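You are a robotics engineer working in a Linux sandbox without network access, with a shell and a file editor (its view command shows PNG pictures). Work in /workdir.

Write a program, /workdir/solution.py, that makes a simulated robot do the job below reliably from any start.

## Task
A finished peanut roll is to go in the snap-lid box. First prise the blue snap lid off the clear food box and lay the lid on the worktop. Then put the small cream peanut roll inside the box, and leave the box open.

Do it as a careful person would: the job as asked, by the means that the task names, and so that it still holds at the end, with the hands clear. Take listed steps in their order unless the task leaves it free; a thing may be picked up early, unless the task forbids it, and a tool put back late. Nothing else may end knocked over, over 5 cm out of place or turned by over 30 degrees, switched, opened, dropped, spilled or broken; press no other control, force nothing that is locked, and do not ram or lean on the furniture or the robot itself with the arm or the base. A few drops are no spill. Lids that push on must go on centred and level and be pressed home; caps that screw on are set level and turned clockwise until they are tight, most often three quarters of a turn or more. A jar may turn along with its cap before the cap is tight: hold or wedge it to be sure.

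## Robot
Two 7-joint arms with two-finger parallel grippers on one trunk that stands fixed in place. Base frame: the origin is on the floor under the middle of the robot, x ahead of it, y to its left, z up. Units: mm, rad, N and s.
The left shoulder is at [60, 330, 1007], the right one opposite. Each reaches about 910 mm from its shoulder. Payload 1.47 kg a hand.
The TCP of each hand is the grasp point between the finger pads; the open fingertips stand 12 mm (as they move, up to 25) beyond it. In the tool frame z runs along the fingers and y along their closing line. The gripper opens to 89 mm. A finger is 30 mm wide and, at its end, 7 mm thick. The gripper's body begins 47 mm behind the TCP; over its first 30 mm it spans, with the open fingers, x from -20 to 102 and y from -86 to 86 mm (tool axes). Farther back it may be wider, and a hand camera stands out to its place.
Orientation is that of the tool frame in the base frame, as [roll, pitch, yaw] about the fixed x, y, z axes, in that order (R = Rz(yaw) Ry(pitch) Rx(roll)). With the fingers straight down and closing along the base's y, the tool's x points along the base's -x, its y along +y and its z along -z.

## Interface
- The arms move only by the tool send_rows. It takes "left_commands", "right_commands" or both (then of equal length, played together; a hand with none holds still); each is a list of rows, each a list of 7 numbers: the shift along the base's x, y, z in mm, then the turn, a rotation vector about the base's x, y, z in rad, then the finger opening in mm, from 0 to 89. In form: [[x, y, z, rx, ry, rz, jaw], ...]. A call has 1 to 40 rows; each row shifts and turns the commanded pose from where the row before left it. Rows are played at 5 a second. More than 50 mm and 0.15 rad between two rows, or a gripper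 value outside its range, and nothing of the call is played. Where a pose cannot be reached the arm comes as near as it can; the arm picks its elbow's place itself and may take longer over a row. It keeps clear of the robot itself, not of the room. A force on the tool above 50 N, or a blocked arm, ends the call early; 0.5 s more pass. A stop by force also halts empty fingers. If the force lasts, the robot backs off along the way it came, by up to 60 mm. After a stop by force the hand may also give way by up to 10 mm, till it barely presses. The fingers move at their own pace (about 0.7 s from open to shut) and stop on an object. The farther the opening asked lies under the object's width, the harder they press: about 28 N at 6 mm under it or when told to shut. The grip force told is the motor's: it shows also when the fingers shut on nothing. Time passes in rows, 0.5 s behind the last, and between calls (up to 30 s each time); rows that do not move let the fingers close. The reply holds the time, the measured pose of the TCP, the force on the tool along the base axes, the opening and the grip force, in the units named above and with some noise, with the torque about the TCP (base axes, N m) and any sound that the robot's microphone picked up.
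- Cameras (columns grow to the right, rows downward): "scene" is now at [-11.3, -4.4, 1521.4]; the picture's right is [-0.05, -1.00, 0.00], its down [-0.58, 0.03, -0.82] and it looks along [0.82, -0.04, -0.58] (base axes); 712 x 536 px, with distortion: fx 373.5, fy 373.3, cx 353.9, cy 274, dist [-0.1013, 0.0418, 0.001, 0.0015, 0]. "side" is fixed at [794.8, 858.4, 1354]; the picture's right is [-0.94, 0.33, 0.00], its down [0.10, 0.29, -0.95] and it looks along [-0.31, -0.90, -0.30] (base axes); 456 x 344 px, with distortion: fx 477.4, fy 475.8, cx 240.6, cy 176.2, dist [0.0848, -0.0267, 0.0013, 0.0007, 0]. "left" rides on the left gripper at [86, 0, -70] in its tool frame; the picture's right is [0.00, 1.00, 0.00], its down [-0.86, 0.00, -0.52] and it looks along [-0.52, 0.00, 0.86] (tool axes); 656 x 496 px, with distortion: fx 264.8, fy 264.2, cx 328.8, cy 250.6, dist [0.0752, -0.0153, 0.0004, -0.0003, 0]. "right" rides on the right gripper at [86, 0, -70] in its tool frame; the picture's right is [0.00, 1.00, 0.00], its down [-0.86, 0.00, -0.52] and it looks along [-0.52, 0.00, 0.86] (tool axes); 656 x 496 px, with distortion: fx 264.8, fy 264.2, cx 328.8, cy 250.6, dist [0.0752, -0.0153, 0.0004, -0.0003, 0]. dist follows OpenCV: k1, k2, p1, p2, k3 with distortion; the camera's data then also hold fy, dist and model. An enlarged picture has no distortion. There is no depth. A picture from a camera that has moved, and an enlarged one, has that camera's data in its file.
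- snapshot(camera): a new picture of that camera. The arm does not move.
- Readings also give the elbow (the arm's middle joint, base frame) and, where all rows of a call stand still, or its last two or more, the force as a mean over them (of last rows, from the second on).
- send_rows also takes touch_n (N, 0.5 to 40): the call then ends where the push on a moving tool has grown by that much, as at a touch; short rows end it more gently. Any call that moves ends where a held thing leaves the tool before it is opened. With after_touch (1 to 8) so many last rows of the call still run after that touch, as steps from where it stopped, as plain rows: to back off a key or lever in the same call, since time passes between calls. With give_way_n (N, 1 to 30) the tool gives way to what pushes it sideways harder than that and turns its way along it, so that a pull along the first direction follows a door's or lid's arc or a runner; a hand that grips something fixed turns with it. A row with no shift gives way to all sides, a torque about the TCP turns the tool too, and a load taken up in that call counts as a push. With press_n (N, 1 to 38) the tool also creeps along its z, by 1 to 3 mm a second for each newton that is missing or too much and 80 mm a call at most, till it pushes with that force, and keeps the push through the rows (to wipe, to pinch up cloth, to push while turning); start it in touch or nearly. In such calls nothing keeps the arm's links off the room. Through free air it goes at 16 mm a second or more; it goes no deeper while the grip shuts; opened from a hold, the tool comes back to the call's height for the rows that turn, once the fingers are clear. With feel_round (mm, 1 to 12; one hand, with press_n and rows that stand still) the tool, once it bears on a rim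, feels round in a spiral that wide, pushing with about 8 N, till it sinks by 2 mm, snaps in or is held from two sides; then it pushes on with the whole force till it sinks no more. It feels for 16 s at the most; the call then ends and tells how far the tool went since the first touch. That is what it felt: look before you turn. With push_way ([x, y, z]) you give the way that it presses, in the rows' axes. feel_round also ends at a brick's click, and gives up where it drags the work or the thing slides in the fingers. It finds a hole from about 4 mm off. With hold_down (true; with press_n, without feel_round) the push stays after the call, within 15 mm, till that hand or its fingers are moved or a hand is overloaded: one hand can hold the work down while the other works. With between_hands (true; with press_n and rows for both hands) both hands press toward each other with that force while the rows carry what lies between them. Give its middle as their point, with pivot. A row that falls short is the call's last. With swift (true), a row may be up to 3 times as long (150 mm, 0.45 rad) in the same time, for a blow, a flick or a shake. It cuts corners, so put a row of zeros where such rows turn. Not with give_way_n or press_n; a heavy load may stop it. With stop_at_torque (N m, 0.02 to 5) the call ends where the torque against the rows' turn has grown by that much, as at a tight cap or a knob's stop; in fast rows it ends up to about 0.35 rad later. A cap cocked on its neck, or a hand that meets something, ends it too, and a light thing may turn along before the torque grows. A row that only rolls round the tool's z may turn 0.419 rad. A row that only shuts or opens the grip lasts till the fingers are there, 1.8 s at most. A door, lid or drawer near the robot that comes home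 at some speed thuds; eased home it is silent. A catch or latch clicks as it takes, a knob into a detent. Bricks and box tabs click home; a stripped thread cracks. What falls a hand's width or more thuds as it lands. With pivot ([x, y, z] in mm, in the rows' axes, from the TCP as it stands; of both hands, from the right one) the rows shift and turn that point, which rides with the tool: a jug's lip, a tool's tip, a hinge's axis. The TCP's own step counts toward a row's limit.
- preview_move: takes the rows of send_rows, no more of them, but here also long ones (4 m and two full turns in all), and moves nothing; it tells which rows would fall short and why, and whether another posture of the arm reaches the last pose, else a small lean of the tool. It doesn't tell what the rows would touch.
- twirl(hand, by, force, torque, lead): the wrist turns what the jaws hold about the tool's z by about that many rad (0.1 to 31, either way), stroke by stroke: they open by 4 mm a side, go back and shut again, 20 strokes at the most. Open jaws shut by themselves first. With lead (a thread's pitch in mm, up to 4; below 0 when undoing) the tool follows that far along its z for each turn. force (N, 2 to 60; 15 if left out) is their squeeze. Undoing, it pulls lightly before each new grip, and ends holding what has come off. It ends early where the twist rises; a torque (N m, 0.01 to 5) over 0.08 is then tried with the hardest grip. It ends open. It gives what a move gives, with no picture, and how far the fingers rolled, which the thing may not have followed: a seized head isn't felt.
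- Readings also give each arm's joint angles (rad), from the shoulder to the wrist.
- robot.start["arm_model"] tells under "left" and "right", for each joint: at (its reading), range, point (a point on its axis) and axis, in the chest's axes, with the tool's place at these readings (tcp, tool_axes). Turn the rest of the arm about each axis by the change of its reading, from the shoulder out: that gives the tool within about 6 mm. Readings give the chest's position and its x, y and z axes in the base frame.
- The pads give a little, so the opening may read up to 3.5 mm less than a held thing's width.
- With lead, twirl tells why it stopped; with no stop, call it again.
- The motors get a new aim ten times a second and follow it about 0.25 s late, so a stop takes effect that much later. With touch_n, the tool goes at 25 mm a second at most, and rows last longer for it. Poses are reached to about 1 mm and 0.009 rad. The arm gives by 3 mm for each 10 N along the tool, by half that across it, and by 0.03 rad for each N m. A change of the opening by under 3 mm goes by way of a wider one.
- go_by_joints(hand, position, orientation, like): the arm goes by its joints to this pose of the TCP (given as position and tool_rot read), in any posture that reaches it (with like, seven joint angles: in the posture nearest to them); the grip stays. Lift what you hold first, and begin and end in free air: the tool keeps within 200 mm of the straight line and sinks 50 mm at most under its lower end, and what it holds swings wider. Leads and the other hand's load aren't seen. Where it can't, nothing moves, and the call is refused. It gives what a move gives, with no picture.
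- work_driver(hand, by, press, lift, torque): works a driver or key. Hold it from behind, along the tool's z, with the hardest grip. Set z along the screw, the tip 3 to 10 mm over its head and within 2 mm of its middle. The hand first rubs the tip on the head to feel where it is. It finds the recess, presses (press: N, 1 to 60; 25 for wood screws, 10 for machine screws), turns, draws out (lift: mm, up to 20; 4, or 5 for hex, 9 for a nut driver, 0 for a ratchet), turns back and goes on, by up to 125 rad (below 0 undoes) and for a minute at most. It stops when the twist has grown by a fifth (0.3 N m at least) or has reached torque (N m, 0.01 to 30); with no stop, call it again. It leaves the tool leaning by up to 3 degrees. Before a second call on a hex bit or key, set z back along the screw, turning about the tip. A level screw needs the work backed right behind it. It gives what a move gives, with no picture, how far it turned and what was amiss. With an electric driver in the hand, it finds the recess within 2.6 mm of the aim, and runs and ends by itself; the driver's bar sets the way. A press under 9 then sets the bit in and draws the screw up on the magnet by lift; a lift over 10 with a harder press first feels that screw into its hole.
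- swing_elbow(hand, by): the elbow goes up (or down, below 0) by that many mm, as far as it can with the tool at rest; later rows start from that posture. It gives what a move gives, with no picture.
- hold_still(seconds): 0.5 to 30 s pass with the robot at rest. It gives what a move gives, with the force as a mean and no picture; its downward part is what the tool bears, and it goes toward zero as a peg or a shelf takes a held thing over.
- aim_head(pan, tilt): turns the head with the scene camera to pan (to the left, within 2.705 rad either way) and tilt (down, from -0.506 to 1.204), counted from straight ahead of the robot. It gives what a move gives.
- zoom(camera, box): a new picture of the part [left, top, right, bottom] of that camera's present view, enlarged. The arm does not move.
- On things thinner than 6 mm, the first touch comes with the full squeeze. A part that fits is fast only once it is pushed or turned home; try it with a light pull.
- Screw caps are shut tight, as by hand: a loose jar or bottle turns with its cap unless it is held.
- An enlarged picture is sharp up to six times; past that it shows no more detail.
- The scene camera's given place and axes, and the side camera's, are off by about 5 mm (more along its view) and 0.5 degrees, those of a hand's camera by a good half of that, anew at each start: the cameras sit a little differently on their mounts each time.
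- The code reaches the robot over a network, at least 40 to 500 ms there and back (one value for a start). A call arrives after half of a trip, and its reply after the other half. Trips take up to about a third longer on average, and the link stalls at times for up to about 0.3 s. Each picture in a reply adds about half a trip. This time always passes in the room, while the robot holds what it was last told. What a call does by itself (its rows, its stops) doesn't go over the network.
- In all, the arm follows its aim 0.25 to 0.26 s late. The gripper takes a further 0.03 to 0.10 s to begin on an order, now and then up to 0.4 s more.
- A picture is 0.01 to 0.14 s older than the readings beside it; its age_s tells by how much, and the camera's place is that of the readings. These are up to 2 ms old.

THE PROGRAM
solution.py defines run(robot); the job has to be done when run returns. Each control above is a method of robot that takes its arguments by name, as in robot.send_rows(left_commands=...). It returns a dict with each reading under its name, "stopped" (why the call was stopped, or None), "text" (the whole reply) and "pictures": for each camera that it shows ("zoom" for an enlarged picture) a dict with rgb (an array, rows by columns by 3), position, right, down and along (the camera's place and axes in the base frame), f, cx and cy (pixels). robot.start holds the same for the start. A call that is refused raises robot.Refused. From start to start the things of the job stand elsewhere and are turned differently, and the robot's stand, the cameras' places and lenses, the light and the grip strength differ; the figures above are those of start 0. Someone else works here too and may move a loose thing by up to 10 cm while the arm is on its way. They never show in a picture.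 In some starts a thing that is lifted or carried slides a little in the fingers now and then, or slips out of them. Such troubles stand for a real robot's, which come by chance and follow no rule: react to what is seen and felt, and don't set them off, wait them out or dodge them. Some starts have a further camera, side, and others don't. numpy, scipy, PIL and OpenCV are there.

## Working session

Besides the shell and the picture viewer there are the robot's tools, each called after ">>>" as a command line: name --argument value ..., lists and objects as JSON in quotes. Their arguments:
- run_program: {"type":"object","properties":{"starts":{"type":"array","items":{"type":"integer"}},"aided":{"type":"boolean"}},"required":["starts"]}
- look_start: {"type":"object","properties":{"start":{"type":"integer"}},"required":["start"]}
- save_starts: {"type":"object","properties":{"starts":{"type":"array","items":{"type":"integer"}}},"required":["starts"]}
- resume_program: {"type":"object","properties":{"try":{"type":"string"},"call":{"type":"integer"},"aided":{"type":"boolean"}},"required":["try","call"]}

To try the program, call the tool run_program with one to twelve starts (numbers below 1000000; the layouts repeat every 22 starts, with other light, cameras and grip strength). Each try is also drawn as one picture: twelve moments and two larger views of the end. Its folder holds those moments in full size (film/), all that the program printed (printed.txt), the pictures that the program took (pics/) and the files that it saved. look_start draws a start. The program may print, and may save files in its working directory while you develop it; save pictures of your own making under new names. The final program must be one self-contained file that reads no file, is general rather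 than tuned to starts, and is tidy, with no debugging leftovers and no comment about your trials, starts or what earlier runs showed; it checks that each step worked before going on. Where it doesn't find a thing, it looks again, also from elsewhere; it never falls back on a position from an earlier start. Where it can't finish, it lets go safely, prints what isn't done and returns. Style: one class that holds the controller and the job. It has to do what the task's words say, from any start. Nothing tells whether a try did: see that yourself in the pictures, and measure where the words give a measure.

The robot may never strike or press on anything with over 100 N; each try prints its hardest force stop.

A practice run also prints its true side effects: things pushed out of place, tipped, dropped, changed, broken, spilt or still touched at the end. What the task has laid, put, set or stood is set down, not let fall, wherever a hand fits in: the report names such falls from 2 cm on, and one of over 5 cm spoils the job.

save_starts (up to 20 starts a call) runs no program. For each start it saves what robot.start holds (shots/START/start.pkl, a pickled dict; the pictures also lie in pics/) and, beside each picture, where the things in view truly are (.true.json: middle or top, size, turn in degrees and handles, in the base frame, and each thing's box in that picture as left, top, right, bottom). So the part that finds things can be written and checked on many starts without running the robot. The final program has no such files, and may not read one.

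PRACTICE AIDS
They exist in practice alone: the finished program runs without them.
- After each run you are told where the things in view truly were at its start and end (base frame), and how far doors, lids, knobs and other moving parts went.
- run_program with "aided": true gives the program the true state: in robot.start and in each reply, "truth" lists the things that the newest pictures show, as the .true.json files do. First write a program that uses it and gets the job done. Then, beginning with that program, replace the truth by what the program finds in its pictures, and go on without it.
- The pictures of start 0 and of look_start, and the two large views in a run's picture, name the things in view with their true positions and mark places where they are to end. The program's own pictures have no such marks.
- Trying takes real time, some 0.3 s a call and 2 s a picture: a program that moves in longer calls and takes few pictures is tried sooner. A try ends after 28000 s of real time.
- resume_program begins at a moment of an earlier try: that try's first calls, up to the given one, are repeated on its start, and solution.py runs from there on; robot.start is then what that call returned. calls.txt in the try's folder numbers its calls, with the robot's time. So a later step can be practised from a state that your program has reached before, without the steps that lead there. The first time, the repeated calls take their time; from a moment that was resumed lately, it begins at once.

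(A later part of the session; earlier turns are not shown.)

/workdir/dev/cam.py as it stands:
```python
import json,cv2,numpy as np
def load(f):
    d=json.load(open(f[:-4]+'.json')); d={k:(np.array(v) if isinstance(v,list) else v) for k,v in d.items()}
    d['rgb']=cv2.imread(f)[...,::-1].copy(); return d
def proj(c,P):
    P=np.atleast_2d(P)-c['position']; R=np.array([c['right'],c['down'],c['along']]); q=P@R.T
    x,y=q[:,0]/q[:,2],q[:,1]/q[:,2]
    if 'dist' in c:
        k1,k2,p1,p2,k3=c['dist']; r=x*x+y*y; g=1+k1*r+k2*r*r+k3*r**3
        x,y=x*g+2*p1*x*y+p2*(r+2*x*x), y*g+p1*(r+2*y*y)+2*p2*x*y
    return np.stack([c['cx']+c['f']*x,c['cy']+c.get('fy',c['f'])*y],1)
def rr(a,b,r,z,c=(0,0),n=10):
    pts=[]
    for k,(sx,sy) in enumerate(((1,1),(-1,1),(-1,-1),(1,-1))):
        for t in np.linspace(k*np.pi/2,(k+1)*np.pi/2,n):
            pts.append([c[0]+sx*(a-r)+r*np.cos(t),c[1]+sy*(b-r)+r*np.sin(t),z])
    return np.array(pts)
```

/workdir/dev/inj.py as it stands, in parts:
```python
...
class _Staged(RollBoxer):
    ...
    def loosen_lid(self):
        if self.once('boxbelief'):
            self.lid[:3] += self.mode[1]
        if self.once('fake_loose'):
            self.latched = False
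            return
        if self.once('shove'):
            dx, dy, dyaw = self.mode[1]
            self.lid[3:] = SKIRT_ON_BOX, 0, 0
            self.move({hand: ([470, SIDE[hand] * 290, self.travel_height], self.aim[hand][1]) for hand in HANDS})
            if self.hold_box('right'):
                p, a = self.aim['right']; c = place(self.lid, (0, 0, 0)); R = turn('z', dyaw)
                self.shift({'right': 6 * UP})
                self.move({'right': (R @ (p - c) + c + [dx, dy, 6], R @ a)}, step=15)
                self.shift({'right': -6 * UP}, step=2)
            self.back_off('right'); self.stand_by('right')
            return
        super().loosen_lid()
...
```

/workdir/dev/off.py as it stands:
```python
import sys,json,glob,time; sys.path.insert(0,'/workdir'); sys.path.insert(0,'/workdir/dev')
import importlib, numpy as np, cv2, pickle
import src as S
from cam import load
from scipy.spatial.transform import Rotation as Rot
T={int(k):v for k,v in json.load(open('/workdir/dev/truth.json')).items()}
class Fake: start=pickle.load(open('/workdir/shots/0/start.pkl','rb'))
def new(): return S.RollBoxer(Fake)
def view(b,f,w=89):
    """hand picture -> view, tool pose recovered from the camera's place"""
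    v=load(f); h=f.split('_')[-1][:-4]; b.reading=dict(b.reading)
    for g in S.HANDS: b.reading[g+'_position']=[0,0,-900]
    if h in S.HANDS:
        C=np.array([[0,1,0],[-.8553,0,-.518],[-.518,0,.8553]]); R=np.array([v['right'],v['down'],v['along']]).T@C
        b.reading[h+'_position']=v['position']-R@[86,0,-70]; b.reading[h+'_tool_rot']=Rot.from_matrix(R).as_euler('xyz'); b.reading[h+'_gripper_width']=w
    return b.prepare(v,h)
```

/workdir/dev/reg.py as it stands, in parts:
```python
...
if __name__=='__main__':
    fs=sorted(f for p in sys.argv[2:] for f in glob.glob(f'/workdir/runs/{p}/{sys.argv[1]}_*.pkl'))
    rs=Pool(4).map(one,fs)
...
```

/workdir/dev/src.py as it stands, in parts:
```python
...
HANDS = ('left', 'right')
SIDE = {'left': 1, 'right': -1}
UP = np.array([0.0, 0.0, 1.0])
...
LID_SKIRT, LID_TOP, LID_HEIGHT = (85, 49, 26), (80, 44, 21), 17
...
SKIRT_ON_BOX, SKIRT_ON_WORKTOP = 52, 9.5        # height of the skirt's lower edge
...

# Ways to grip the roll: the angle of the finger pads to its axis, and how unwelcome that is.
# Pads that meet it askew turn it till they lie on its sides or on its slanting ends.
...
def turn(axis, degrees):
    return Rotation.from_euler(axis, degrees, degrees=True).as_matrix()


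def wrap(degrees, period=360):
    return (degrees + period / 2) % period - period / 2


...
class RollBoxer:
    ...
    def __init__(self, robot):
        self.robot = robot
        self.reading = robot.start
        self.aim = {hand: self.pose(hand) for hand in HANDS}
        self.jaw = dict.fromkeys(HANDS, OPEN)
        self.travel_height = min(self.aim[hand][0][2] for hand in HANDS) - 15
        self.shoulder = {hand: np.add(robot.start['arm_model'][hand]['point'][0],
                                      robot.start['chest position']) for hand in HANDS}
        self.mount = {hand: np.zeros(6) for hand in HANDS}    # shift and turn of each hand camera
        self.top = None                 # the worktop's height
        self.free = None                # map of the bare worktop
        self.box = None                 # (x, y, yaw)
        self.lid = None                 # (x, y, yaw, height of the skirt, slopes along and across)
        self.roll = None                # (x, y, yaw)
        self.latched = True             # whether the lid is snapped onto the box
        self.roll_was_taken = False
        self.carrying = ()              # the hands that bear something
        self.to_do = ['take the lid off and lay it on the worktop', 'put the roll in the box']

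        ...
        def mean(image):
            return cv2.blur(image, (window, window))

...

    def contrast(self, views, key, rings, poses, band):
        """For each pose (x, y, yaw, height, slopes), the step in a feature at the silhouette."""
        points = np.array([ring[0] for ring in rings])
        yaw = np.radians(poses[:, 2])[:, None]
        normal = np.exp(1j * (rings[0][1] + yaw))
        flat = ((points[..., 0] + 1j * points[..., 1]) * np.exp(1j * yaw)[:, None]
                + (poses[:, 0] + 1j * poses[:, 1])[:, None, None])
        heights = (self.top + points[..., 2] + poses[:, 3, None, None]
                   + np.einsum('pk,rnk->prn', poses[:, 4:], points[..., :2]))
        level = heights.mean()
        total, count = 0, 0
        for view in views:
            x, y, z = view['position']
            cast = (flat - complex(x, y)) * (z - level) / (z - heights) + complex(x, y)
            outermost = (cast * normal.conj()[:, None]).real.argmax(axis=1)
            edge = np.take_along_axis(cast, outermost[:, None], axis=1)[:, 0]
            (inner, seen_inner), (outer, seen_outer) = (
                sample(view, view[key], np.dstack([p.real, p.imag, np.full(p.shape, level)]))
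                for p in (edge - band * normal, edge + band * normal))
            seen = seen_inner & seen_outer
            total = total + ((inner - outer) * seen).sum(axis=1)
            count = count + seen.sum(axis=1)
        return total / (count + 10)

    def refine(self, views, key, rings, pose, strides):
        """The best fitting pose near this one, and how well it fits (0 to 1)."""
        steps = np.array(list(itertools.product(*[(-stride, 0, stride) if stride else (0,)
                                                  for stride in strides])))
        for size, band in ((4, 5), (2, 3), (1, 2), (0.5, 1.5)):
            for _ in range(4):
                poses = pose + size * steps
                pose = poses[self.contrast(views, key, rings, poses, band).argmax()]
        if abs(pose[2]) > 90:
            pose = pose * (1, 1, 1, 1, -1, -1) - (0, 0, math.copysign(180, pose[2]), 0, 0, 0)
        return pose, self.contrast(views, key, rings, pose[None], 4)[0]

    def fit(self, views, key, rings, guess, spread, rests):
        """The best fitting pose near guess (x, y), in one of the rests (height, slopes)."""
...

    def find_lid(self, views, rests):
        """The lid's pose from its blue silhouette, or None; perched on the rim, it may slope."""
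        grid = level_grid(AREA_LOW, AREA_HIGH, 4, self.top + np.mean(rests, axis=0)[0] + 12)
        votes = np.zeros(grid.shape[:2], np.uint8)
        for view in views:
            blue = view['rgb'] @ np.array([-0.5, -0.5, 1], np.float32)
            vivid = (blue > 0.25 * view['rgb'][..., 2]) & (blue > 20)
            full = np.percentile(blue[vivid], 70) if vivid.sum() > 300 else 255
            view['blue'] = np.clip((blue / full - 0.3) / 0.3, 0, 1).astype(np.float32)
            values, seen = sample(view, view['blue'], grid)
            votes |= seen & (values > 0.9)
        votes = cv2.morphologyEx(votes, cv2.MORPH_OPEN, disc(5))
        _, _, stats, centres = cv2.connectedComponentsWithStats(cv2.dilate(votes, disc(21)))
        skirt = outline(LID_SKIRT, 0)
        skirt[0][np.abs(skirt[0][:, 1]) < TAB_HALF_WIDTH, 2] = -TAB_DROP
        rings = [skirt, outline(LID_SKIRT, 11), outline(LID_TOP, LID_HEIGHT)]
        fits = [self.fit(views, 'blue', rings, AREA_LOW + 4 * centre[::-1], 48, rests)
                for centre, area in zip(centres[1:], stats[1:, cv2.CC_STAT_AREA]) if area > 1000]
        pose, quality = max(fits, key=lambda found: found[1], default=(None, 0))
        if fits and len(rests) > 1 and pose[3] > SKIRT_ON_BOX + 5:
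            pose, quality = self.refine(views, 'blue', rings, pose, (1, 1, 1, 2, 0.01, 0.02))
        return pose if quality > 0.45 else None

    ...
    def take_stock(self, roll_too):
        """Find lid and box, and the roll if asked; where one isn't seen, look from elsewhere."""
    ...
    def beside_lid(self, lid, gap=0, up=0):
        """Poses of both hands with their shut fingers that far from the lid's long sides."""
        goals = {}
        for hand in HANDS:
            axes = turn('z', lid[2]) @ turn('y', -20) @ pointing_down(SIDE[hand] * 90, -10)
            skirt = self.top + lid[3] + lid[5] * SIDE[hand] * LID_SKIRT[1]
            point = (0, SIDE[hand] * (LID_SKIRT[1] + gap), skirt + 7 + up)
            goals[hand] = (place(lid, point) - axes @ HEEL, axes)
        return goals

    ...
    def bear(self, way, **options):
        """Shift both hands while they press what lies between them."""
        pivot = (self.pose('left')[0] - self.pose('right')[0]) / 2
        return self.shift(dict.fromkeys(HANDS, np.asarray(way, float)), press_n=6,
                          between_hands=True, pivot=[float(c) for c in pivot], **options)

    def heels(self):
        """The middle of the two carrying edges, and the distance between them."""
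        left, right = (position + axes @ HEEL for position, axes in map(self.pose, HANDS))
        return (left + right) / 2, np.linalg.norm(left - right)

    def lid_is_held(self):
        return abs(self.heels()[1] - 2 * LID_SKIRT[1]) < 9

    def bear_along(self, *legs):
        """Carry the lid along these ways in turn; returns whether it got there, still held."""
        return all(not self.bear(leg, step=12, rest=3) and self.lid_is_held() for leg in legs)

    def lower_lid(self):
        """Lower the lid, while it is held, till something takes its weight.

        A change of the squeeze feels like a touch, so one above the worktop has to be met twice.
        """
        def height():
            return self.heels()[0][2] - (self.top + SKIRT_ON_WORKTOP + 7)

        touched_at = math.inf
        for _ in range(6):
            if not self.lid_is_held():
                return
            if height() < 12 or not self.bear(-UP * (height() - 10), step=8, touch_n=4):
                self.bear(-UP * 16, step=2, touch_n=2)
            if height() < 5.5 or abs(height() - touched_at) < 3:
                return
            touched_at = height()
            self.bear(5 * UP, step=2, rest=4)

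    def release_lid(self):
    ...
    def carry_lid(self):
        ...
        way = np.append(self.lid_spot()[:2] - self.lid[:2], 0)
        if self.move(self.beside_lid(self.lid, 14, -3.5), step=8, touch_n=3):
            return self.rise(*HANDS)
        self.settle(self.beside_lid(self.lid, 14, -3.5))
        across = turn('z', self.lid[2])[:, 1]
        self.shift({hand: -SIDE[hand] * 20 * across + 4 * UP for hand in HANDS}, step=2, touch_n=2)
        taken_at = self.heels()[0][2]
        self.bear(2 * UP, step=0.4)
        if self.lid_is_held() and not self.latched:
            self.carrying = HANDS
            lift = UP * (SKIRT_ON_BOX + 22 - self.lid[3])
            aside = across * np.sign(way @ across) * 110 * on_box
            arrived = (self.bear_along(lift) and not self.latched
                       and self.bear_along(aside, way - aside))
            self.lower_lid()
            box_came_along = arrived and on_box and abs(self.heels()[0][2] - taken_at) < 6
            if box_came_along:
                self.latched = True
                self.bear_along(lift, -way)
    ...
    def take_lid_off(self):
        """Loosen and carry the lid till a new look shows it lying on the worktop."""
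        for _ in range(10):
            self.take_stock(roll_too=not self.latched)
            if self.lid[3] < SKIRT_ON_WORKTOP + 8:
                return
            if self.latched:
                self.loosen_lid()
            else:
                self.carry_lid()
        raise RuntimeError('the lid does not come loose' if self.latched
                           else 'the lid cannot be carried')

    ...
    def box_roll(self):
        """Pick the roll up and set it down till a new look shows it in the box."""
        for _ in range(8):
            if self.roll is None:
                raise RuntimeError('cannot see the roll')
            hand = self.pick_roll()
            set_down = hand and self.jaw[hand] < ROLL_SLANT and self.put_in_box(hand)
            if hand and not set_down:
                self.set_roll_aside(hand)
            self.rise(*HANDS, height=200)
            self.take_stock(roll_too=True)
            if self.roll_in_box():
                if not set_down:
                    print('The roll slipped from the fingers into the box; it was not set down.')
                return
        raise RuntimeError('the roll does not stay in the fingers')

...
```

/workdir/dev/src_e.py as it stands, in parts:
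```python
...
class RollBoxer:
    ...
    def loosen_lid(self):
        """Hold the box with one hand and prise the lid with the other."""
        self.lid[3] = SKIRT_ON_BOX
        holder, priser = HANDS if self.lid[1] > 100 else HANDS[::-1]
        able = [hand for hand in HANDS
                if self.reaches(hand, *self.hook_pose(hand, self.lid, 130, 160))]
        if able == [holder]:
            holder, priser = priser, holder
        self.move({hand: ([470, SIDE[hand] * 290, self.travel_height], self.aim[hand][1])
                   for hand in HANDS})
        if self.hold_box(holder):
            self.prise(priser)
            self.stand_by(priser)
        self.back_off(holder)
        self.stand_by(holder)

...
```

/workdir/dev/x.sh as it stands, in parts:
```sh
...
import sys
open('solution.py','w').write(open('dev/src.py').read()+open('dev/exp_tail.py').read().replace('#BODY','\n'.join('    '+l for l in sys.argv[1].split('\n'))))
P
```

```bash
cd /workdir; for s in 0 1 3 6 8; do echo == $s; awk '/STAGED/{p=1} p' runs/036_start$s/log.txt | grep -E 'TRUTH.*lid|fit blue|> carry|< find_lid None' | head -22 | cut -c1-100 | tr -s ' ' | paste - - ; done
```

```text
== 0
 TRUTH 68 lid [602.0, -171.0, 952.0] 0.0 1	 TRUTH 69 lid [603.0, -172.0, 943.0] 0.0 2
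 TRUTH 70 lid [604.0, -171.0, 947.0] -1.0 3	 TRUTH 71 lid [605.0, -172.0, 939.0] 0.0 4
 TRUTH 72 lid [606.0, -172.0, 943.0] -1.0 4	 TRUTH 73 lid [607.0, -172.0, 940.0] -1.0 6
 TRUTH 74 lid [606.0, -171.0, 938.0] -1.0 11	 fit blue [606.4, -172.4, -3.0, 53.0, 0.0, 0.0] 0.62
 > carry_lid	 fit blue [611.3, -172.7, 2.5, 53.0, 0.0, 0.0] 0.35
 < find_lid None	 fit blue [605.9, -171.9, -3.0, 53.0, 0.0, 0.0] 0.61
 > carry_lid	 fit blue [611.3, -172.5, 2.5, 53.0, 0.0, 0.0] 0.35
 < find_lid None	 fit blue [606.2, -172.0, -3.0, 53.0, 0.0, 0.0] 0.6
 > carry_lid	 fit blue [608.7, -173.2, 2.0, 53.0, 0.0, 0.0] 0.34
 < find_lid None	 fit blue [606.3, -172.0, -3.0, 53.0, 0.0, 0.0] 0.61
 > carry_lid	 fit blue [608.8, -172.9, 2.0, 53.0, 0.0, 0.0] 0.34
== 1
 TRUTH 68 lid [602.0, -66.0, 952.0] -1.0 0	 TRUTH 69 lid [602.0, -66.0, 939.0] 0.0 0
 TRUTH 70 lid [603.0, -66.0, 944.0] -1.0 0	 TRUTH 71 lid [604.0, -67.0, 941.0] -1.0 3
 TRUTH 72 lid [603.0, -66.0, 935.0] -1.0 11	 fit blue [602.8, -67.9, -0.5, 66.0, 0.0, 0.0] 0.79
 > carry_lid	 fit blue [603.3, -66.8, 0.0, 64.0, 0.0, 0.0] 0.55
 TRUTH 93 lid [603.0, -70.0, 935.0] 0.0 12	 TRUTH 94 lid [603.0, -85.0, 933.0] 0.0 17
 fit blue [603.1, -87.1, -0.5, 68.0, 0.0, 0.0] 0.65	 > carry_lid
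 fit blue [602.5, -88.6, -3.0, 61.0, -0.0, 0.1] 0.57	 fit blue [601.7, -88.7, -3.0, 61.0, -0.0, 0.1] 0.57
 TRUTH 118 lid [603.0, -110.0, 919.0] -1.0 39	 TRUTH 119 lid [593.0, -134.0, 908.0] -4.0 40
 fit blue [593.5, -135.5, -4.0, 41.0, 0.0, 0.0] 0.41	 < find_lid None
 fit blue [589.9, -145.8, -5.0, 58.0, 0.0, 0.0] 0.5	 > carry_lid
 fit blue [571.4, -154.9, -16.5, 57.0, 0.0, 0.0] 0.25	 < find_lid None
== 3
 TRUTH 69 lid [602.0, -88.0, 953.0] 0.0 0	 TRUTH 70 lid [602.0, -87.0, 940.0] 0.0 3
 TRUTH 71 lid [603.0, -87.0, 945.0] -1.0 3	 TRUTH 72 lid [603.0, -87.0, 939.0] -1.0 5
 TRUTH 73 lid [603.0, -87.0, 934.0] -2.0 14	 fit blue [602.4, -88.0, -2.5, 48.0, 0.0, 0.0] 0.59
 > carry_lid	 fit blue [604.7, -89.8, -6.5, 48.0, 0.0, 0.0] 0.36
 < find_lid None	 fit blue [602.4, -87.7, -2.0, 48.0, 0.0, 0.0] 0.6
 > carry_lid	 fit blue [601.4, -76.7, -18.0, 48.0, 0.0, 0.0] 0.35
 < find_lid None	 fit blue [602.5, -87.5, -2.5, 48.0, 0.0, 0.0] 0.59
 > carry_lid	 fit blue [601.5, -76.0, -18.5, 48.0, 0.0, 0.0] 0.35
 < find_lid None	 fit blue [602.5, -88.0, -2.5, 48.0, 0.0, 0.0] 0.59
 > carry_lid	 fit blue [606.3, -90.7, -8.0, 48.0, 0.0, 0.0] 0.34
 < find_lid None	 fit blue [602.7, -87.8, -2.5, 48.0, 0.0, 0.0] 0.6
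== 6
 TRUTH 70 lid [603.0, -146.0, 953.0] 0.0 0	 TRUTH 71 lid [603.0, -147.0, 941.0] 0.0 3
 TRUTH 72 lid [604.0, -147.0, 945.0] -2.0 3	 TRUTH 73 lid [605.0, -146.0, 938.0] -1.0 6
 TRUTH 74 lid [606.0, -147.0, 943.0] -2.0 6	 TRUTH 75 lid [607.0, -146.0, 937.0] -2.0 7
 TRUTH 76 lid [608.0, -113.0, 911.0] -2.0 45	 fit blue [603.3, -126.6, -1.5, 7.5, 0.0, 0.0] 0.41
 < find_lid None	 fit blue [606.6, -126.9, -1.5, 7.5, 0.0, 0.0] 0.42
 < find_lid None	
== 8
 TRUTH 68 lid [593.0, -105.0, 952.0] 0.0 1	 TRUTH 69 lid [594.0, -106.0, 939.0] 0.0 0
 TRUTH 70 lid [596.0, -106.0, 944.0] -1.0 1	 TRUTH 71 lid [596.0, -106.0, 940.0] -1.0 1
 TRUTH 72 lid [597.0, -113.0, 912.0] 2.0 47	 fit blue [599.5, -115.6, 2.0, 48.0, 0.0, 0.0] 0.37
 < find_lid None	 fit blue [600.2, -108.5, 2.5, 47.0, 0.0, 0.0] 0.36
 < find_lid None	
```

```bash
cd /workdir; python3 - <<'E'
s=open('dev/src.py').read()
def r(a,b):
    global s
    assert s.count(a)==1,a
    s=s.replace(a,b)
r("(x, y, yaw, height of the skirt, slopes along and across)","(x, y, yaw, height of the skirt's lower edge, pitch, roll)")
a=s.index("    def contrast(self"); b=s.index("        total, count = 0, 0")
s=s[:a]+'''    def contrast(self, views, key, rings, poses, band):
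        """For each pose (x, y, yaw, height, pitch, roll), a feature's step at the silhouette."""
        axes = Rotation.from_euler('ZYX', poses[:, [2, 4, 5]], degrees=True).as_matrix()
        points = (np.array([ring[0] for ring in rings]) @ axes.swapaxes(1, 2)[:, None]
                  + poses[:, None, None, [0, 1, 3]])
        normal = np.exp(1j * (rings[0][1] + np.radians(poses[:, 2])[:, None]))
        flat, heights = points[..., 0] + 1j * points[..., 1], self.top + points[..., 2]
        level = heights.mean()
'''+s[b:]
a=s.index("    def refine(self"); b=s.index("    def find_lid(self")
s=s[:a]+'''    def fit(self, views, key, rings, guess, spread, rests, yaws=range(-90, 90, 10)):
        """The pose near guess (x, y) whose silhouette fits best, and how well (0 to 1).

        rests lists values of (height, pitch, roll) to begin with; those that differ are fitted too.
        """
        shifts = np.arange(-spread, spread + 1, 8)
        poses = np.array([(x, y, yaw, *rest) for x, y, yaw, rest in itertools.product(
            guess[0] + shifts, guess[1] + shifts, yaws, rests)], float)
        scores = np.concatenate([self.contrast(views, key, rings, part, 7)
                                 for part in np.array_split(poses, len(poses) // 4000 + 1)])
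        pose = poses[scores.argmax()]
        steps = np.array(list(itertools.product(
            *[(-1, 0, 1)] * 3, *[(-2, 0, 2) if free else (0,) for free in np.ptp(rests, axis=0)])))
        for size, band in ((4, 5), (2, 3), (1, 2), (0.5, 1.5)):
            for _ in range(4):
                poses = pose + size * steps
                pose = poses[self.contrast(views, key, rings, poses, band).argmax()]
        if abs(pose[2]) > 90:
            pose[2], pose[4:] = wrap(pose[2], 180), -pose[4:]
        return pose, self.contrast(views, key, rings, pose[None], 4)[0]

'''+s[b:]
r("""        if fits and len(rests) > 1 and pose[3] > SKIRT_ON_BOX + 5:
            pose, quality = self.refine(views, 'blue', rings, pose, (1, 1, 1, 2, 0.01, 0.02))
""","""        if fits and len(rests) > 1:
            askew, better = self.fit(views, 'blue', rings, pose, 16, ASKEW, pose[2] + np.array([-6, 0, 6]))
            self.dbg = (pose, quality, askew, better)
            if better > quality + 0.06:
                pose, quality = askew, better
""")
r("""# Ways to grip the roll""","""# How a lid may lie that is perched on the rim or leans on the box: height, pitch and roll.
ASKEW = ([(height, pitch, roll) for height in (55, 62) for pitch in (-8, 0, 8) for roll in (-14, 0, 14)]
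         + [(34, 0, -44), (34, 0, 44)])

# Ways to grip the roll""")
open('dev/src.py','w').write(s)
E
cd dev; sed -n 1,40p reg.py; cat > t17.py <<'E'
from off import *
np.set_printoptions(suppress=True,precision=1,linewidth=200)
def load_pk(f):
    d=pickle.load(open(f,'rb')); b=new()
    for k,v in d['st'].items(): setattr(b,k,v)
    for v in d['v']: v['rgb']=v['rgb'].astype(np.float32)
    return b,d
for run in sorted(glob.glob('/workdir/runs/'+sys.argv[1])):
    seen=set(); last=None
    for f in sorted(glob.glob(run+'/find_lid_*.pkl')):
        b,d=load_pk(f); t=d['truth'].get('lid')
        if len(d['v'])>2:
            if str(t) in seen: last=None; continue
            seen.add(str(t)); t0=time.time(); last=b.find_lid(d['v'],[(9.5,0,0),(52,0,0)]); p,q,a,bq=b.dbg
            if t[2]>3 or bq>q+0.03 or q<0.72: print(f[14:].replace('find_lid_','')[:-4],t,p[:4],round(q,2),'|',a,round(bq,2),round(time.time()-t0,1))
        elif last is not None and t[2]>3 and len(d['v'])==2:
            print('      close',b.find_lid(d['v'],[last[3:]]))
E
python3 t17.py '036_*'
```

```text
from off import *
from src import *
from multiprocessing import Pool
def one(f):
    d=pickle.load(open(f,'rb')); b=new(); b.__dict__.update(d['st']); name=f.split('/')[-1][:-8]
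    vs=d['v'] if isinstance(d['v'],list) else [d['v']]
    for v in vs: v['rgb']=v['rgb'].astype(np.float32)
    q=[]; f0=b.fit
    def fit(*a):
        r=f0(*a); q.append(round(r[1],2)); return r
    b.fit=fit
    r=getattr(b,name)(d['v'],*d['a']); t=d['truth'].get({'measure_roll':'dropped peanut roll','find_box':'food box','find_lid':'lid'}[name])
    tag=f.split('/')[-2]+'/'+f[-7:-4]
    if name=='measure_roll':
        inside=t is not None and np.abs(np.array(t[0][:2])-d['a'][0][:2]).max()<d['a'][1]-15
        if r is None: return (tag,'MISS' if inside else 'neg',None)
    elif r is None: return (tag,'MISS',q)
    e=np.array([*(r[:2]-t[0][:2]),wrap(r[2]-t[1],180)]).round(1)
    return (tag,'ok' if np.hypot(*e[:2])<7 and abs(e[2])<12 else 'WRONG',e.tolist()+[len(vs),q])
if __name__=='__main__':
    fs=sorted(f for p in sys.argv[2:] for f in glob.glob(f'/workdir/runs/{p}/{sys.argv[1]}_*.pkl'))
    rs=Pool(4).map(one,fs)
    for r in rs:
        if r[1] in('MISS','WRONG'): print(r)
    ok=[r[2] for r in rs if r[1]=='ok']; e=np.array([x[:3] for x in ok])
    print({k:sum(r[1]==k for r in rs) for k in('ok','neg','MISS','WRONG')},'mean',e.mean(0).round(1),'sd',e.std(0).round(1),'max',np.abs(e).max(0))
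    if ok[0][4]: print('lowest q',sorted((max(x[4]),x[3]) for x in ok)[:12])
036_start0/084 ([606.0, -171.0, 938.0], -1.0, 11) [ 606.4 -172.4   -3.    53. ] 0.62 | [ 606.9 -171.9   -1.    61.     3.   -13. ] 0.87 2.0
      close [ 606.6 -175.4   -1.5   61.     3.   -13. ]
036_start1/082 ([603.0, -66.0, 935.0], -1.0, 11) [602.8 -67.9  -0.5  66. ] 0.79 | [602.8 -64.4  -0.5  58.    0.   12. ] 0.86 1.9
      close [601.8 -63.5   0.5  58.    0.   12. ]
036_start1/105 ([603.0, -85.0, 933.0], 0.0, 17) [603.1 -87.1  -0.5  68. ] 0.65 | [602.6 -82.1  -0.5  55.    0.   18. ] 0.89 2.0
      close [600.1 -82.7  -0.5  55.    0.   18. ]
      close [602.  -81.9  -0.5  55.    0.   18. ]
036_start1/130 ([593.0, -134.0, 908.0], -4.0, 40) [ 593.5 -135.5   -4.    41. ] 0.41 | [ 593.  -129.    -4.5   31.     0.    40. ] 0.88 2.0
036_start2/083 ([663.0, 44.0, 938.0], 2.0, 7) [662.4  35.7   8.5  53. ] 0.49 | [661.9  43.2   1.5  61.    8.   -1. ] 0.89 2.1
      close [660.8  42.6   1.   61.    8.   -1. ]
036_start3/083 ([603.0, -87.0, 934.0], -2.0, 14) [602.4 -88.   -2.5  48. ] 0.59 | [602.9 -88.   -2.5  57.    1.  -15. ] 0.86 2.0
      close [602.9 -89.3  -3.   57.    1.  -15. ]
036_start4/085 ([589.0, -91.0, 940.0], -2.0, 11) [590.  -90.4   4.   69. ] 0.68 | [588.5 -88.9  -2.   63.   -8.    7. ] 0.88 2.0
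      close [588.7 -90.5  -2.5  63.   -8.    7. ]
      close [588.8 -89.7  -1.5  63.   -8.    7. ]
036_start5/085 ([619.0, -156.0, 939.0], -3.0, 13) [ 618.1 -157.4   -7.5   55. ] 0.51 | [ 618.6 -158.4   -3.    62.     9.   -10. ] 0.84 2.1
      close [ 617.6 -160.9   -4.    62.     9.   -10. ]
      close [ 618.  -160.8   -3.5   62.     9.   -10. ]
036_start6/086 ([608.0, -113.0, 911.0], -2.0, 45) [ 603.3 -126.6   -1.5    7.5] 0.41 | [ 606.3 -119.1   -1.5   35.     0.   -45. ] 0.91 2.1
036_start7/082 ([601.0, -2.0, 940.0], 1.0, 10) [601.1  -1.2  -4.   70. ] 0.52 | [601.1  -0.2   0.5  64.    8.    6. ] 0.88 2.1
      close [600.2  -0.1   0.   64.    8.    6. ]
036_start8/082 ([597.0, -113.0, 912.0], 2.0, 47) [ 599.5 -115.6    2.    48. ] 0.37 | [ 598.5 -107.1    2.    36.     0.    47. ] 0.75 2.1
```

```bash
cd /workdir; python3 - <<'E'
s=open('dev/src.py').read()
def r(a,b):
    global s
    assert s.count(a)==1,a
    s=s.replace(a,b)
r("""            askew, better = self.fit(views, 'blue', rings, pose, 16, ASKEW, pose[2] + np.array([-6, 0, 6]))
            self.dbg = (pose, quality, askew, better)
            if better > quality + 0.06:
                pose, quality = askew, better
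""","""            askew, better = self.fit(views, 'blue', rings, pose, 16, ASKEW,
                                     pose[2] + np.array([-6, 0, 6]))
            if better > quality + 0.04 and np.linalg.norm(askew[4:]) > 5:
                pose, quality = askew, better
""")
r("""ASKEW = ([(height, pitch, roll) for height in (55, 62) for pitch in (-8, 0, 8) for roll in (-14, 0, 14)]
         + [(34, 0, -44), (34, 0, 44)])
""","""ASKEW = [*itertools.product((55, 62), (-8, 0, 8), (-14, 0, 14)), (34, 0, -44), (34, 0, 44)]
""")
r("""        if fits and len(rests) > 1:
""","""        if fits and len(rests) > 1 and quality < 0.85:
""")
r('''The lid's pose from its blue silhouette, or None; perched on the rim, it may slope.''','''The lid's pose from its blue silhouette, or None; rests are the ways it may lie level.''')
r("""        self.lid[3:] = SKIRT_ON_BOX, 0, 0
""","""        self.lid[3] = SKIRT_ON_BOX
""")
r("""            skirt = self.top + lid[3] + lid[5] * SIDE[hand] * LID_SKIRT[1]
            point = (0, SIDE[hand] * (LID_SKIRT[1] + gap), skirt + 7 + up)
""","""            skirt = turn('y', lid[4]) @ turn('x', lid[5]) @ (0, SIDE[hand] * LID_SKIRT[1], 7)
            point = skirt + (0, SIDE[hand] * gap, self.top + lid[3] + up)
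""")
r("""    def lid_is_held(self):
        return abs(self.heels()[1] - 2 * LID_SKIRT[1]) < 9
""","""    def lid_is_held(self):
        \"\"\"Whether the hands are a lid's width apart and feel each other's push.\"\"\"
        left, right = (self.reading[hand + '_wrist_force'] for hand in HANDS)
        return abs(self.heels()[1] - 2 * LID_SKIRT[1]) < 9 and math.dist(left, right) > 4
""")
r("self.bear(leg, step=12, rest=3)","self.bear(leg, step=9, rest=3)")
r("""        for _ in range(6):
            if not self.lid_is_held():
                return
""","""        for lift in (0, 5, 5, 5, 5):
            self.bear(lift * UP, step=2, rest=4)
            if not self.lid_is_held():
                return
""")
r("""            touched_at = height()
            self.bear(5 * UP, step=2, rest=4)
""","""            touched_at = height()
""")
r("""                return
            if self.latched:
                self.loosen_lid()
""","""                return
            if abs(self.lid[5]) > 25:
                raise RuntimeError('the lid leans on the box')
            self.latched = self.latched and not self.lid[4:].any()
            if self.latched:
                self.loosen_lid()
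""")
r("""new look shows it in the box.\"\"\"
""","""new look shows it in the box.\"\"\"
        if self.roll is None:
            self.take_stock(roll_too=True)
""")
r("""        if self.lid_is_held() and not self.latched:
            self.carrying = HANDS
""","""        if self.lid_is_held() and not self.latched:
            self.carrying = HANDS
""")
open('dev/src.py','w').write(s)
E
sed -i 's/self.lid\[3:\] = SKIRT_ON_BOX, 0, 0/self.lid[3] = SKIRT_ON_BOX/' dev/inj.py
awk 'length>100{print FNR": "$0}' dev/src.py
cd dev; cat > t18.py <<'E'
from off import *
from multiprocessing import Pool
np.set_printoptions(suppress=True,precision=1,linewidth=200)
def one(f):
    d=pickle.load(open(f,'rb')); b=new(); b.__dict__.update(d['st'])
    for v in d['v']: v['rgb']=v['rgb'].astype(np.float32)
    if d['r'] is None: return
    q=[]; f0=b.fit
    def fit(*a):
        r=f0(*a); q.append((len(a),r)); return r
    b.fit=fit
    rests=[(h,0,0) for h in d['a'][0]]
    r=b.find_lid(d['v'],rests)
    lv=max(x[1][1] for x in q if x[0]==6); ak=[x[1] for x in q if x[0]==7]
    return f[14:],len(rests),None if r is None else np.abs(r[:4]-d['r'][:4]).max(),lv,(ak[0][1]-lv,np.linalg.norm(ak[0][0][4:])) if ak else None
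fs=sorted(glob.glob('/workdir/runs/02[5689]_*/find_lid_*.pkl'))
rs=[r for r in Pool(4).map(one,fs) if r]
print(len(rs),sum(r[1]>1 for r in rs))
for r in rs:
    if r[2] is None or r[2]>1.1: print(r)
print(sorted((round(r[4][0],3),round(r[4][1],1)) for r in rs if r[4])[-12:])
E
timeout 560 python3 t18.py 2>&1 | sed 's/np.float64//g' | tail -30
```

```text
410 191
[((0.012), (1.0)), ((0.015), (1.4)), ((0.016), (1.0)), ((0.022), (1.4)), ((0.024), (1.0)), ((0.025), (1.4)), ((0.026), (3.6)), ((0.028), (1.4)), ((0.03), (2.2)), ((0.072), (2.2)), ((0.081), (2.2)), ((0.114), (2.2))]
```

```bash
cd /workdir; cat > /tmp/modes.py <<'E'
_MODES={(600,-177):('perch',(0,7,0)), (600,-51):('perch',(0,-14,0)), (650,47):('perch',(8,0,0)), (600,-113):('perch',(0,24,0)),
(600,-85):('perch',(-14,-6,0)), (600,-171):('perch',(10,18,0)), (600,-178):('perch',(0,35,0)), (594,0):('perch',(3,-4,0)),
(592,-50):('perch',(-5,-22,0)), (600,-134):('fake_loose',), (600,-53):('none',)}
E
cat dev/src.py dev/tail.py dev/inj.py /tmp/modes.py > solution.py; python3 -m py_compile solution.py && echo ok
```

```text
ok
```

>>> run_program --starts '[0,1,2,3,4,5,7,8,9,3003]' --aided true

```text
start 0: the program ran to its end; ended at 292 s after 163 calls; force stops 0; side effects: none; picture: runs/037_start0/film.png
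truly, at the start (base frame, mm): food box middle [600.0, -177.0, 900.0], turned 0.0 degrees; frying cupboard worktop top [758.0, -280.0, 870.0], turned -90.0 degrees; dropped peanut roll middle [511.0, 70.0, 875.0], turned 111.0 degrees; lid middle [600.0, -177.0, 929.0], turned 0.0 degrees; kitchen scale tare button middle [512.0, 445.0, 929.0], slid to -0.0 (shut 0.0, open 2.0)
truly, at the end (base frame, mm): food box middle [605.0, -181.0, 900.0], turned -2.0 degrees; frying cupboard worktop top [758.0, -280.0, 870.0], turned -90.0 degrees; dropped peanut roll middle [617.0, -183.0, 879.0], turned 93.0 degrees; kitchen scale tare button middle [512.0, 445.0, 929.0], slid to -0.0 (shut 0.0, open 2.0); lid middle [663.0, 4.0, 888.0], turned -3.0 degrees; kitchen scale middle [598.0, 500.0, 919.0], turned -90.0 degrees; colander middle [850.0, -300.0, 932.0], turned 0.0 degrees
truly, parts that move: kitchen scale tare button slides from 0 (shut) to 2 (open) mm: -0 at the start, -0 to -0 on the way, -0 at the end; deep fryer heat dial turns from 270 (shut) to 0 (open) degrees: 270 at the start, 270 to 270 on the way, 270 at the end; left frying cupboard door turns from 0 (shut) to 108 (open) degrees: 0 at the start, 0 to 0 on the way, 0 at the end
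Done: the lid lies on the worktop and the roll is in the open box.

start 1: the program ran to its end; ended at 293 s after 154 calls; force stops 0; side effects: none; picture: runs/037_start1/film.png
truly, at the start (base frame, mm): food box middle [600.0, -51.0, 900.0], turned 0.0 degrees; frying cupboard worktop top [758.0, -230.0, 870.0], turned -90.0 degrees; dropped peanut roll middle [625.0, 198.0, 875.0], turned 150.0 degrees; lid middle [600.0, -51.0, 929.0], turned 0.0 degrees; kitchen scale tare button middle [512.0, 495.0, 929.0], slid to -0.0 (shut 0.0, open 2.0)
truly, at the end (base frame, mm): food box middle [605.0, -51.0, 900.0], turned 0.0 degrees; frying cupboard worktop top [758.0, -230.0, 870.0], turned -90.0 degrees; dropped peanut roll middle [605.0, -52.0, 879.0], turned 91.0 degrees; kitchen scale tare button middle [512.0, 495.0, 929.0], slid to -0.0 (shut 0.0, open 2.0); kitchen scale middle [598.0, 550.0, 919.0], turned -90.0 degrees; lid middle [582.0, -294.0, 888.0], turned 0.0 degrees; colander middle [850.0, -250.0, 932.0], turned 0.0 degrees
truly, parts that move: kitchen scale tare button slides from 0 (shut) to 2 (open) mm: -0 at the start, -0 to -0 on the way, -0 at the end; deep fryer heat dial turns from 270 (shut) to 0 (open) degrees: 270 at the start, 270 to 270 on the way, 270 at the end; left frying cupboard door turns from 0 (shut) to 108 (open) degrees: 0 at the start, 0 to 0 on the way, 0 at the end; right frying cupboard door turns from 0 (shut) to 108 (open) degrees: 0 at the start, 0 to 0 on the way, 0 at the end
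Done: the lid lies on the worktop and the roll is in the open box.

start 2: the program ran to its end; ended at 240 s after 155 calls; force stops 0; side effects: none; picture: runs/037_start2/film.png
truly, at the start (base frame, mm): food box middle [650.0, 47.0, 900.0], turned 0.0 degrees; frying cupboard worktop top [808.0, -230.0, 870.0], turned -90.0 degrees; dropped peanut roll middle [702.0, 324.0, 875.0], turned 2.0 degrees; lid middle [650.0, 47.0, 929.0], turned 0.0 degrees; kitchen scale tare button middle [562.0, 495.0, 929.0], slid to -0.0 (shut 0.0, open 2.0)
truly, at the end (base frame, mm): food box middle [653.0, 44.0, 900.0], turned 1.0 degrees; frying cupboard worktop top [808.0, -230.0, 870.0], turned -90.0 degrees; dropped peanut roll middle [651.0, 41.0, 879.0], turned -88.0 degrees; lid middle [627.0, -147.0, 888.0], turned 0.0 degrees; deep fryer heat dial middle [641.0, -655.0, 960.0], turned to 270.0 degrees (shut 270.0, open 0.0)
truly, parts that move: kitchen scale tare button slides from 0 (shut) to 2 (open) mm: -0 at the start, -0 to -0 on the way, -0 at the end; deep fryer heat dial turns from 270 (shut) to 0 (open) degrees: 270 at the start, 270 to 270 on the way, 270 at the end; left frying cupboard door turns from 0 (shut) to 108 (open) degrees: 0 at the start, 0 to 0 on the way, 0 at the end; top sink unit drawer slides from 0 (shut) to 475 (open) mm: 0 at the start, 0 to 0 on the way, 0 at the end
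Done: the lid lies on the worktop and the roll is in the open box.

start 3: the program ran to its end; ended at 262 s after 159 calls; force stops 0; side effects: none; picture: runs/037_start3/film.png
truly, at the start (base frame, mm): food box middle [600.0, -113.0, 900.0], turned 0.0 degrees; frying cupboard worktop top [758.0, -230.0, 870.0], turned -90.0 degrees; dropped peanut roll middle [506.0, 199.0, 875.0], turned -82.0 degrees; lid middle [600.0, -113.0, 929.0], turned 0.0 degrees
truly, at the end (base frame, mm): food box middle [604.0, -113.0, 900.0], turned -1.0 degrees; frying cupboard worktop top [758.0, -230.0, 870.0], turned -90.0 degrees; dropped peanut roll middle [617.0, -112.0, 879.0], turned -89.0 degrees; kitchen scale tare button middle [512.0, 495.0, 929.0], slid to -0.0 (shut 0.0, open 2.0); kitchen scale middle [598.0, 550.0, 919.0], turned -90.0 degrees; lid middle [661.0, 141.0, 888.0], turned 0.0 degrees
truly, parts that move: kitchen scale tare button slides from 0 (shut) to 2 (open) mm: -0 at the start, -0 to -0 on the way, -0 at the end; left frying cupboard door turns from 0 (shut) to 108 (open) degrees: 0 at the start, 0 to 0 on the way, 0 at the end; deep fryer heat dial turns from 270 (shut) to 0 (open) degrees: 270 at the start, 270 to 270 on the way, 270 at the end
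Done: the lid lies on the worktop and the roll is in the open box.

start 4: the program ran to its end; ended at 341 s after 238 calls; force stops 0; side effects: none; picture: runs/037_start4/film.png
truly, at the start (base frame, mm): food box middle [600.0, -85.0, 900.0], turned 0.0 degrees; frying cupboard worktop top [758.0, -280.0, 870.0], turned -90.0 degrees; dropped peanut roll middle [658.0, 183.0, 875.0], turned -89.0 degrees; lid middle [600.0, -85.0, 929.0], turned 0.0 degrees; kitchen scale tare button middle [512.0, 445.0, 929.0], slid to -0.0 (shut 0.0, open 2.0)
truly, at the end (base frame, mm): food box middle [604.0, -88.0, 900.0], turned 1.0 degrees; frying cupboard worktop top [758.0, -280.0, 870.0], turned -90.0 degrees; dropped peanut roll middle [608.0, -89.0, 879.0], turned -88.0 degrees; kitchen scale tare button middle [512.0, 445.0, 929.0], slid to -0.0 (shut 0.0, open 2.0); kitchen scale middle [598.0, 500.0, 919.0], turned -90.0 degrees; lid middle [588.0, -305.0, 888.0], turned -1.0 degrees; colander middle [850.0, -300.0, 932.0], turned 0.0 degrees
truly, parts that move: kitchen scale tare button slides from 0 (shut) to 2 (open) mm: -0 at the start, -0 to -0 on the way, -0 at the end; left frying cupboard door turns from 0 (shut) to 108 (open) degrees: 0 at the start, 0 to 0 on the way, 0 at the end; deep fryer heat dial turns from 270 (shut) to 0 (open) degrees: 270 at the start, 270 to 270 on the way, 270 at the end
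Done: the lid lies on the worktop and the roll is in the open box.

start 5: the program ran to its end; ended at 273 s after 158 calls; force stops 0; side effects: none; picture: runs/037_start5/film.png
truly, at the start (base frame, mm): food box middle [600.0, -171.0, 900.0], turned 0.0 degrees; frying cupboard worktop top [758.0, -330.0, 870.0], turned -90.0 degrees; dropped peanut roll middle [657.0, 137.0, 875.0], turned -65.0 degrees; lid middle [600.0, -171.0, 929.0], turned 0.0 degrees; kitchen scale tare button middle [512.0, 395.0, 929.0], slid to -0.0 (shut 0.0, open 2.0)
truly, at the end (base frame, mm): food box middle [602.0, -174.0, 900.0], turned -1.0 degrees; frying cupboard worktop top [758.0, -330.0, 870.0], turned -90.0 degrees; dropped peanut roll middle [611.0, -180.0, 879.0], turned -90.0 degrees; kitchen scale tare button middle [512.0, 395.0, 929.0], slid to -0.0 (shut 0.0, open 2.0); kitchen scale middle [598.0, 450.0, 919.0], turned -90.0 degrees; lid middle [578.0, 29.0, 888.0], turned 0.0 degrees; colander middle [850.0, -350.0, 932.0], turned 0.0 degrees; mint green bowl middle [598.0, 710.0, 944.0], turned 0.0 degrees
truly, parts that move: kitchen scale tare button slides from 0 (shut) to 2 (open) mm: -0 at the start, -0 to -0 on the way, -0 at the end; left frying cupboard door turns from 0 (shut) to 108 (open) degrees: 0 at the start, 0 to 0 on the way, 0 at the end
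Done: the lid lies on the worktop and the roll is in the open box.

start 7: the program ran to its end; ended at 246 s after 158 calls; force stops 0; side effects: none; picture: runs/037_start7/film.png
truly, at the start (base frame, mm): food box middle [594.0, 0.0, 900.0], turned 0.0 degrees; frying cupboard worktop top [808.0, -230.0, 870.0], turned -90.0 degrees; dropped peanut roll middle [594.0, 327.0, 875.0], turned 104.0 degrees; lid middle [594.0, 0.0, 929.0], turned 0.0 degrees; kitchen scale tare button middle [562.0, 495.0, 929.0], slid to -0.0 (shut 0.0, open 2.0)
truly, at the end (base frame, mm): food box middle [595.0, 0.0, 900.0], turned -1.0 degrees; frying cupboard worktop top [808.0, -230.0, 870.0], turned -90.0 degrees; dropped peanut roll middle [596.0, 0.0, 879.0], turned 90.0 degrees; kitchen scale tare button middle [562.0, 495.0, 929.0], slid to -0.0 (shut 0.0, open 2.0); lid middle [636.0, -272.0, 888.0], turned -1.0 degrees; kitchen scale middle [648.0, 550.0, 919.0], turned -90.0 degrees
truly, parts that move: kitchen scale tare button slides from 0 (shut) to 2 (open) mm: -0 at the start, -0 to -0 on the way, -0 at the end; deep fryer heat dial turns from 270 (shut) to 0 (open) degrees: 270 at the start, 270 to 270 on the way, 270 at the end; left frying cupboard door turns from 0 (shut) to 108 (open) degrees: 0 at the start, 0 to 0 on the way, 0 at the end; top sink unit drawer slides from 0 (shut) to 475 (open) mm: 0 at the start, 0 to 0 on the way, 0 at the end
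Done: the lid lies on the worktop and the roll is in the open box.

start 8: the program ran to its end; ended at 148 s after 93 calls; force stops 0; side effects: none; picture: runs/037_start8/film.png
truly, at the start (base frame, mm): food box middle [592.0, -50.0, 900.0], turned 0.0 degrees; frying cupboard worktop top [808.0, -280.0, 870.0], turned -90.0 degrees; dropped peanut roll middle [553.0, 290.0, 875.0], turned -99.0 degrees; lid middle [592.0, -50.0, 929.0], turned 0.0 degrees; kitchen scale tare button middle [562.0, 445.0, 929.0], slid to -0.0 (shut 0.0, open 2.0)
truly, at the end (base frame, mm): food box middle [595.0, -51.0, 900.0], turned 0.0 degrees; frying cupboard worktop top [808.0, -280.0, 870.0], turned -90.0 degrees; dropped peanut roll middle [553.0, 290.0, 875.0], turned -99.0 degrees; kitchen scale tare button middle [562.0, 445.0, 929.0], slid to -0.0 (shut 0.0, open 2.0); lid middle [604.0, -121.0, 910.0], turned 5.0 degrees; kitchen scale middle [648.0, 500.0, 919.0], turned -90.0 degrees
truly, parts that move: kitchen scale tare button slides from 0 (shut) to 2 (open) mm: -0 at the start, -0 to -0 on the way, -0 at the end; left frying cupboard door turns from 0 (shut) to 108 (open) degrees: 0 at the start, 0 to 0 on the way, 0 at the end
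Not done: take the lid off and lay it on the worktop, put the roll in the box (the lid leans on the box).

start 9: the program ran to its end; ended at 343 s after 185 calls; force stops 0; side effects: none; picture: runs/037_start9/film.png
truly, at the start (base frame, mm): food box middle [600.0, -134.0, 900.0], turned 0.0 degrees; frying cupboard worktop top [758.0, -230.0, 870.0], turned -90.0 degrees; dropped peanut roll middle [546.0, 146.0, 875.0], turned -54.0 degrees; lid middle [600.0, -134.0, 929.0], turned 0.0 degrees
truly, at the end (base frame, mm): food box middle [610.0, -136.0, 900.0], turned -1.0 degrees; frying cupboard worktop top [758.0, -230.0, 870.0], turned -90.0 degrees; dropped peanut roll middle [614.0, -141.0, 879.0], turned -90.0 degrees; kitchen scale tare button middle [512.0, 495.0, 929.0], slid to -0.0 (shut 0.0, open 2.0); lid middle [688.0, 62.0, 888.0], turned 0.0 degrees; kitchen scale middle [598.0, 550.0, 919.0], turned -90.0 degrees; colander middle [850.0, -250.0, 932.0], turned 0.0 degrees
truly, parts that move: kitchen scale tare button slides from 0 (shut) to 2 (open) mm: -0 at the start, -0 to -0 on the way, -0 at the end; deep fryer heat dial turns from 270 (shut) to 0 (open) degrees: 270 at the start, 270 to 270 on the way, 270 at the end; left frying cupboard door turns from 0 (shut) to 108 (open) degrees: 0 at the start, 0 to 0 on the way, 0 at the end
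Done: the lid lies on the worktop and the roll is in the open box.

start 3003: the program ran to its end; ended at 208 s after 124 calls; force stops 0; side effects: none; picture: runs/037_start3003/film.png
truly, at the start (base frame, mm): food box middle [600.0, -53.0, 900.0], turned 0.0 degrees; frying cupboard worktop top [758.0, -330.0, 870.0], turned -90.0 degrees; dropped peanut roll middle [547.0, -154.0, 875.0], turned -90.0 degrees; lid middle [600.0, -53.0, 929.0], turned 0.0 degrees; kitchen scale tare button middle [512.0, 395.0, 929.0], slid to -0.0 (shut 0.0, open 2.0)
truly, at the end (base frame, mm): food box middle [602.0, -54.0, 900.0], turned 0.0 degrees; frying cupboard worktop top [758.0, -330.0, 870.0], turned -90.0 degrees; dropped peanut roll middle [601.0, -56.0, 879.0], turned -90.0 degrees; kitchen scale tare button middle [512.0, 395.0, 929.0], slid to -0.0 (shut 0.0, open 2.0); kitchen scale middle [598.0, 450.0, 919.0], turned -90.0 degrees; lid middle [579.0, -304.0, 888.0], turned -1.0 degrees; mint green bowl middle [598.0, 710.0, 944.0], turned 0.0 degrees
truly, parts that move: kitchen scale tare button slides from 0 (shut) to 2 (open) mm: -0 at the start, -0 to -0 on the way, -0 at the end; left frying cupboard door turns from 0 (shut) to 108 (open) degrees: 0 at the start, 0 to 0 on the way, 0 at the end; deep fryer heat dial turns from 270 (shut) to 0 (open) degrees: 270 at the start, 270 to 270 on the way, 270 at the end
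Done: the lid lies on the worktop and the roll is in the open box.
```

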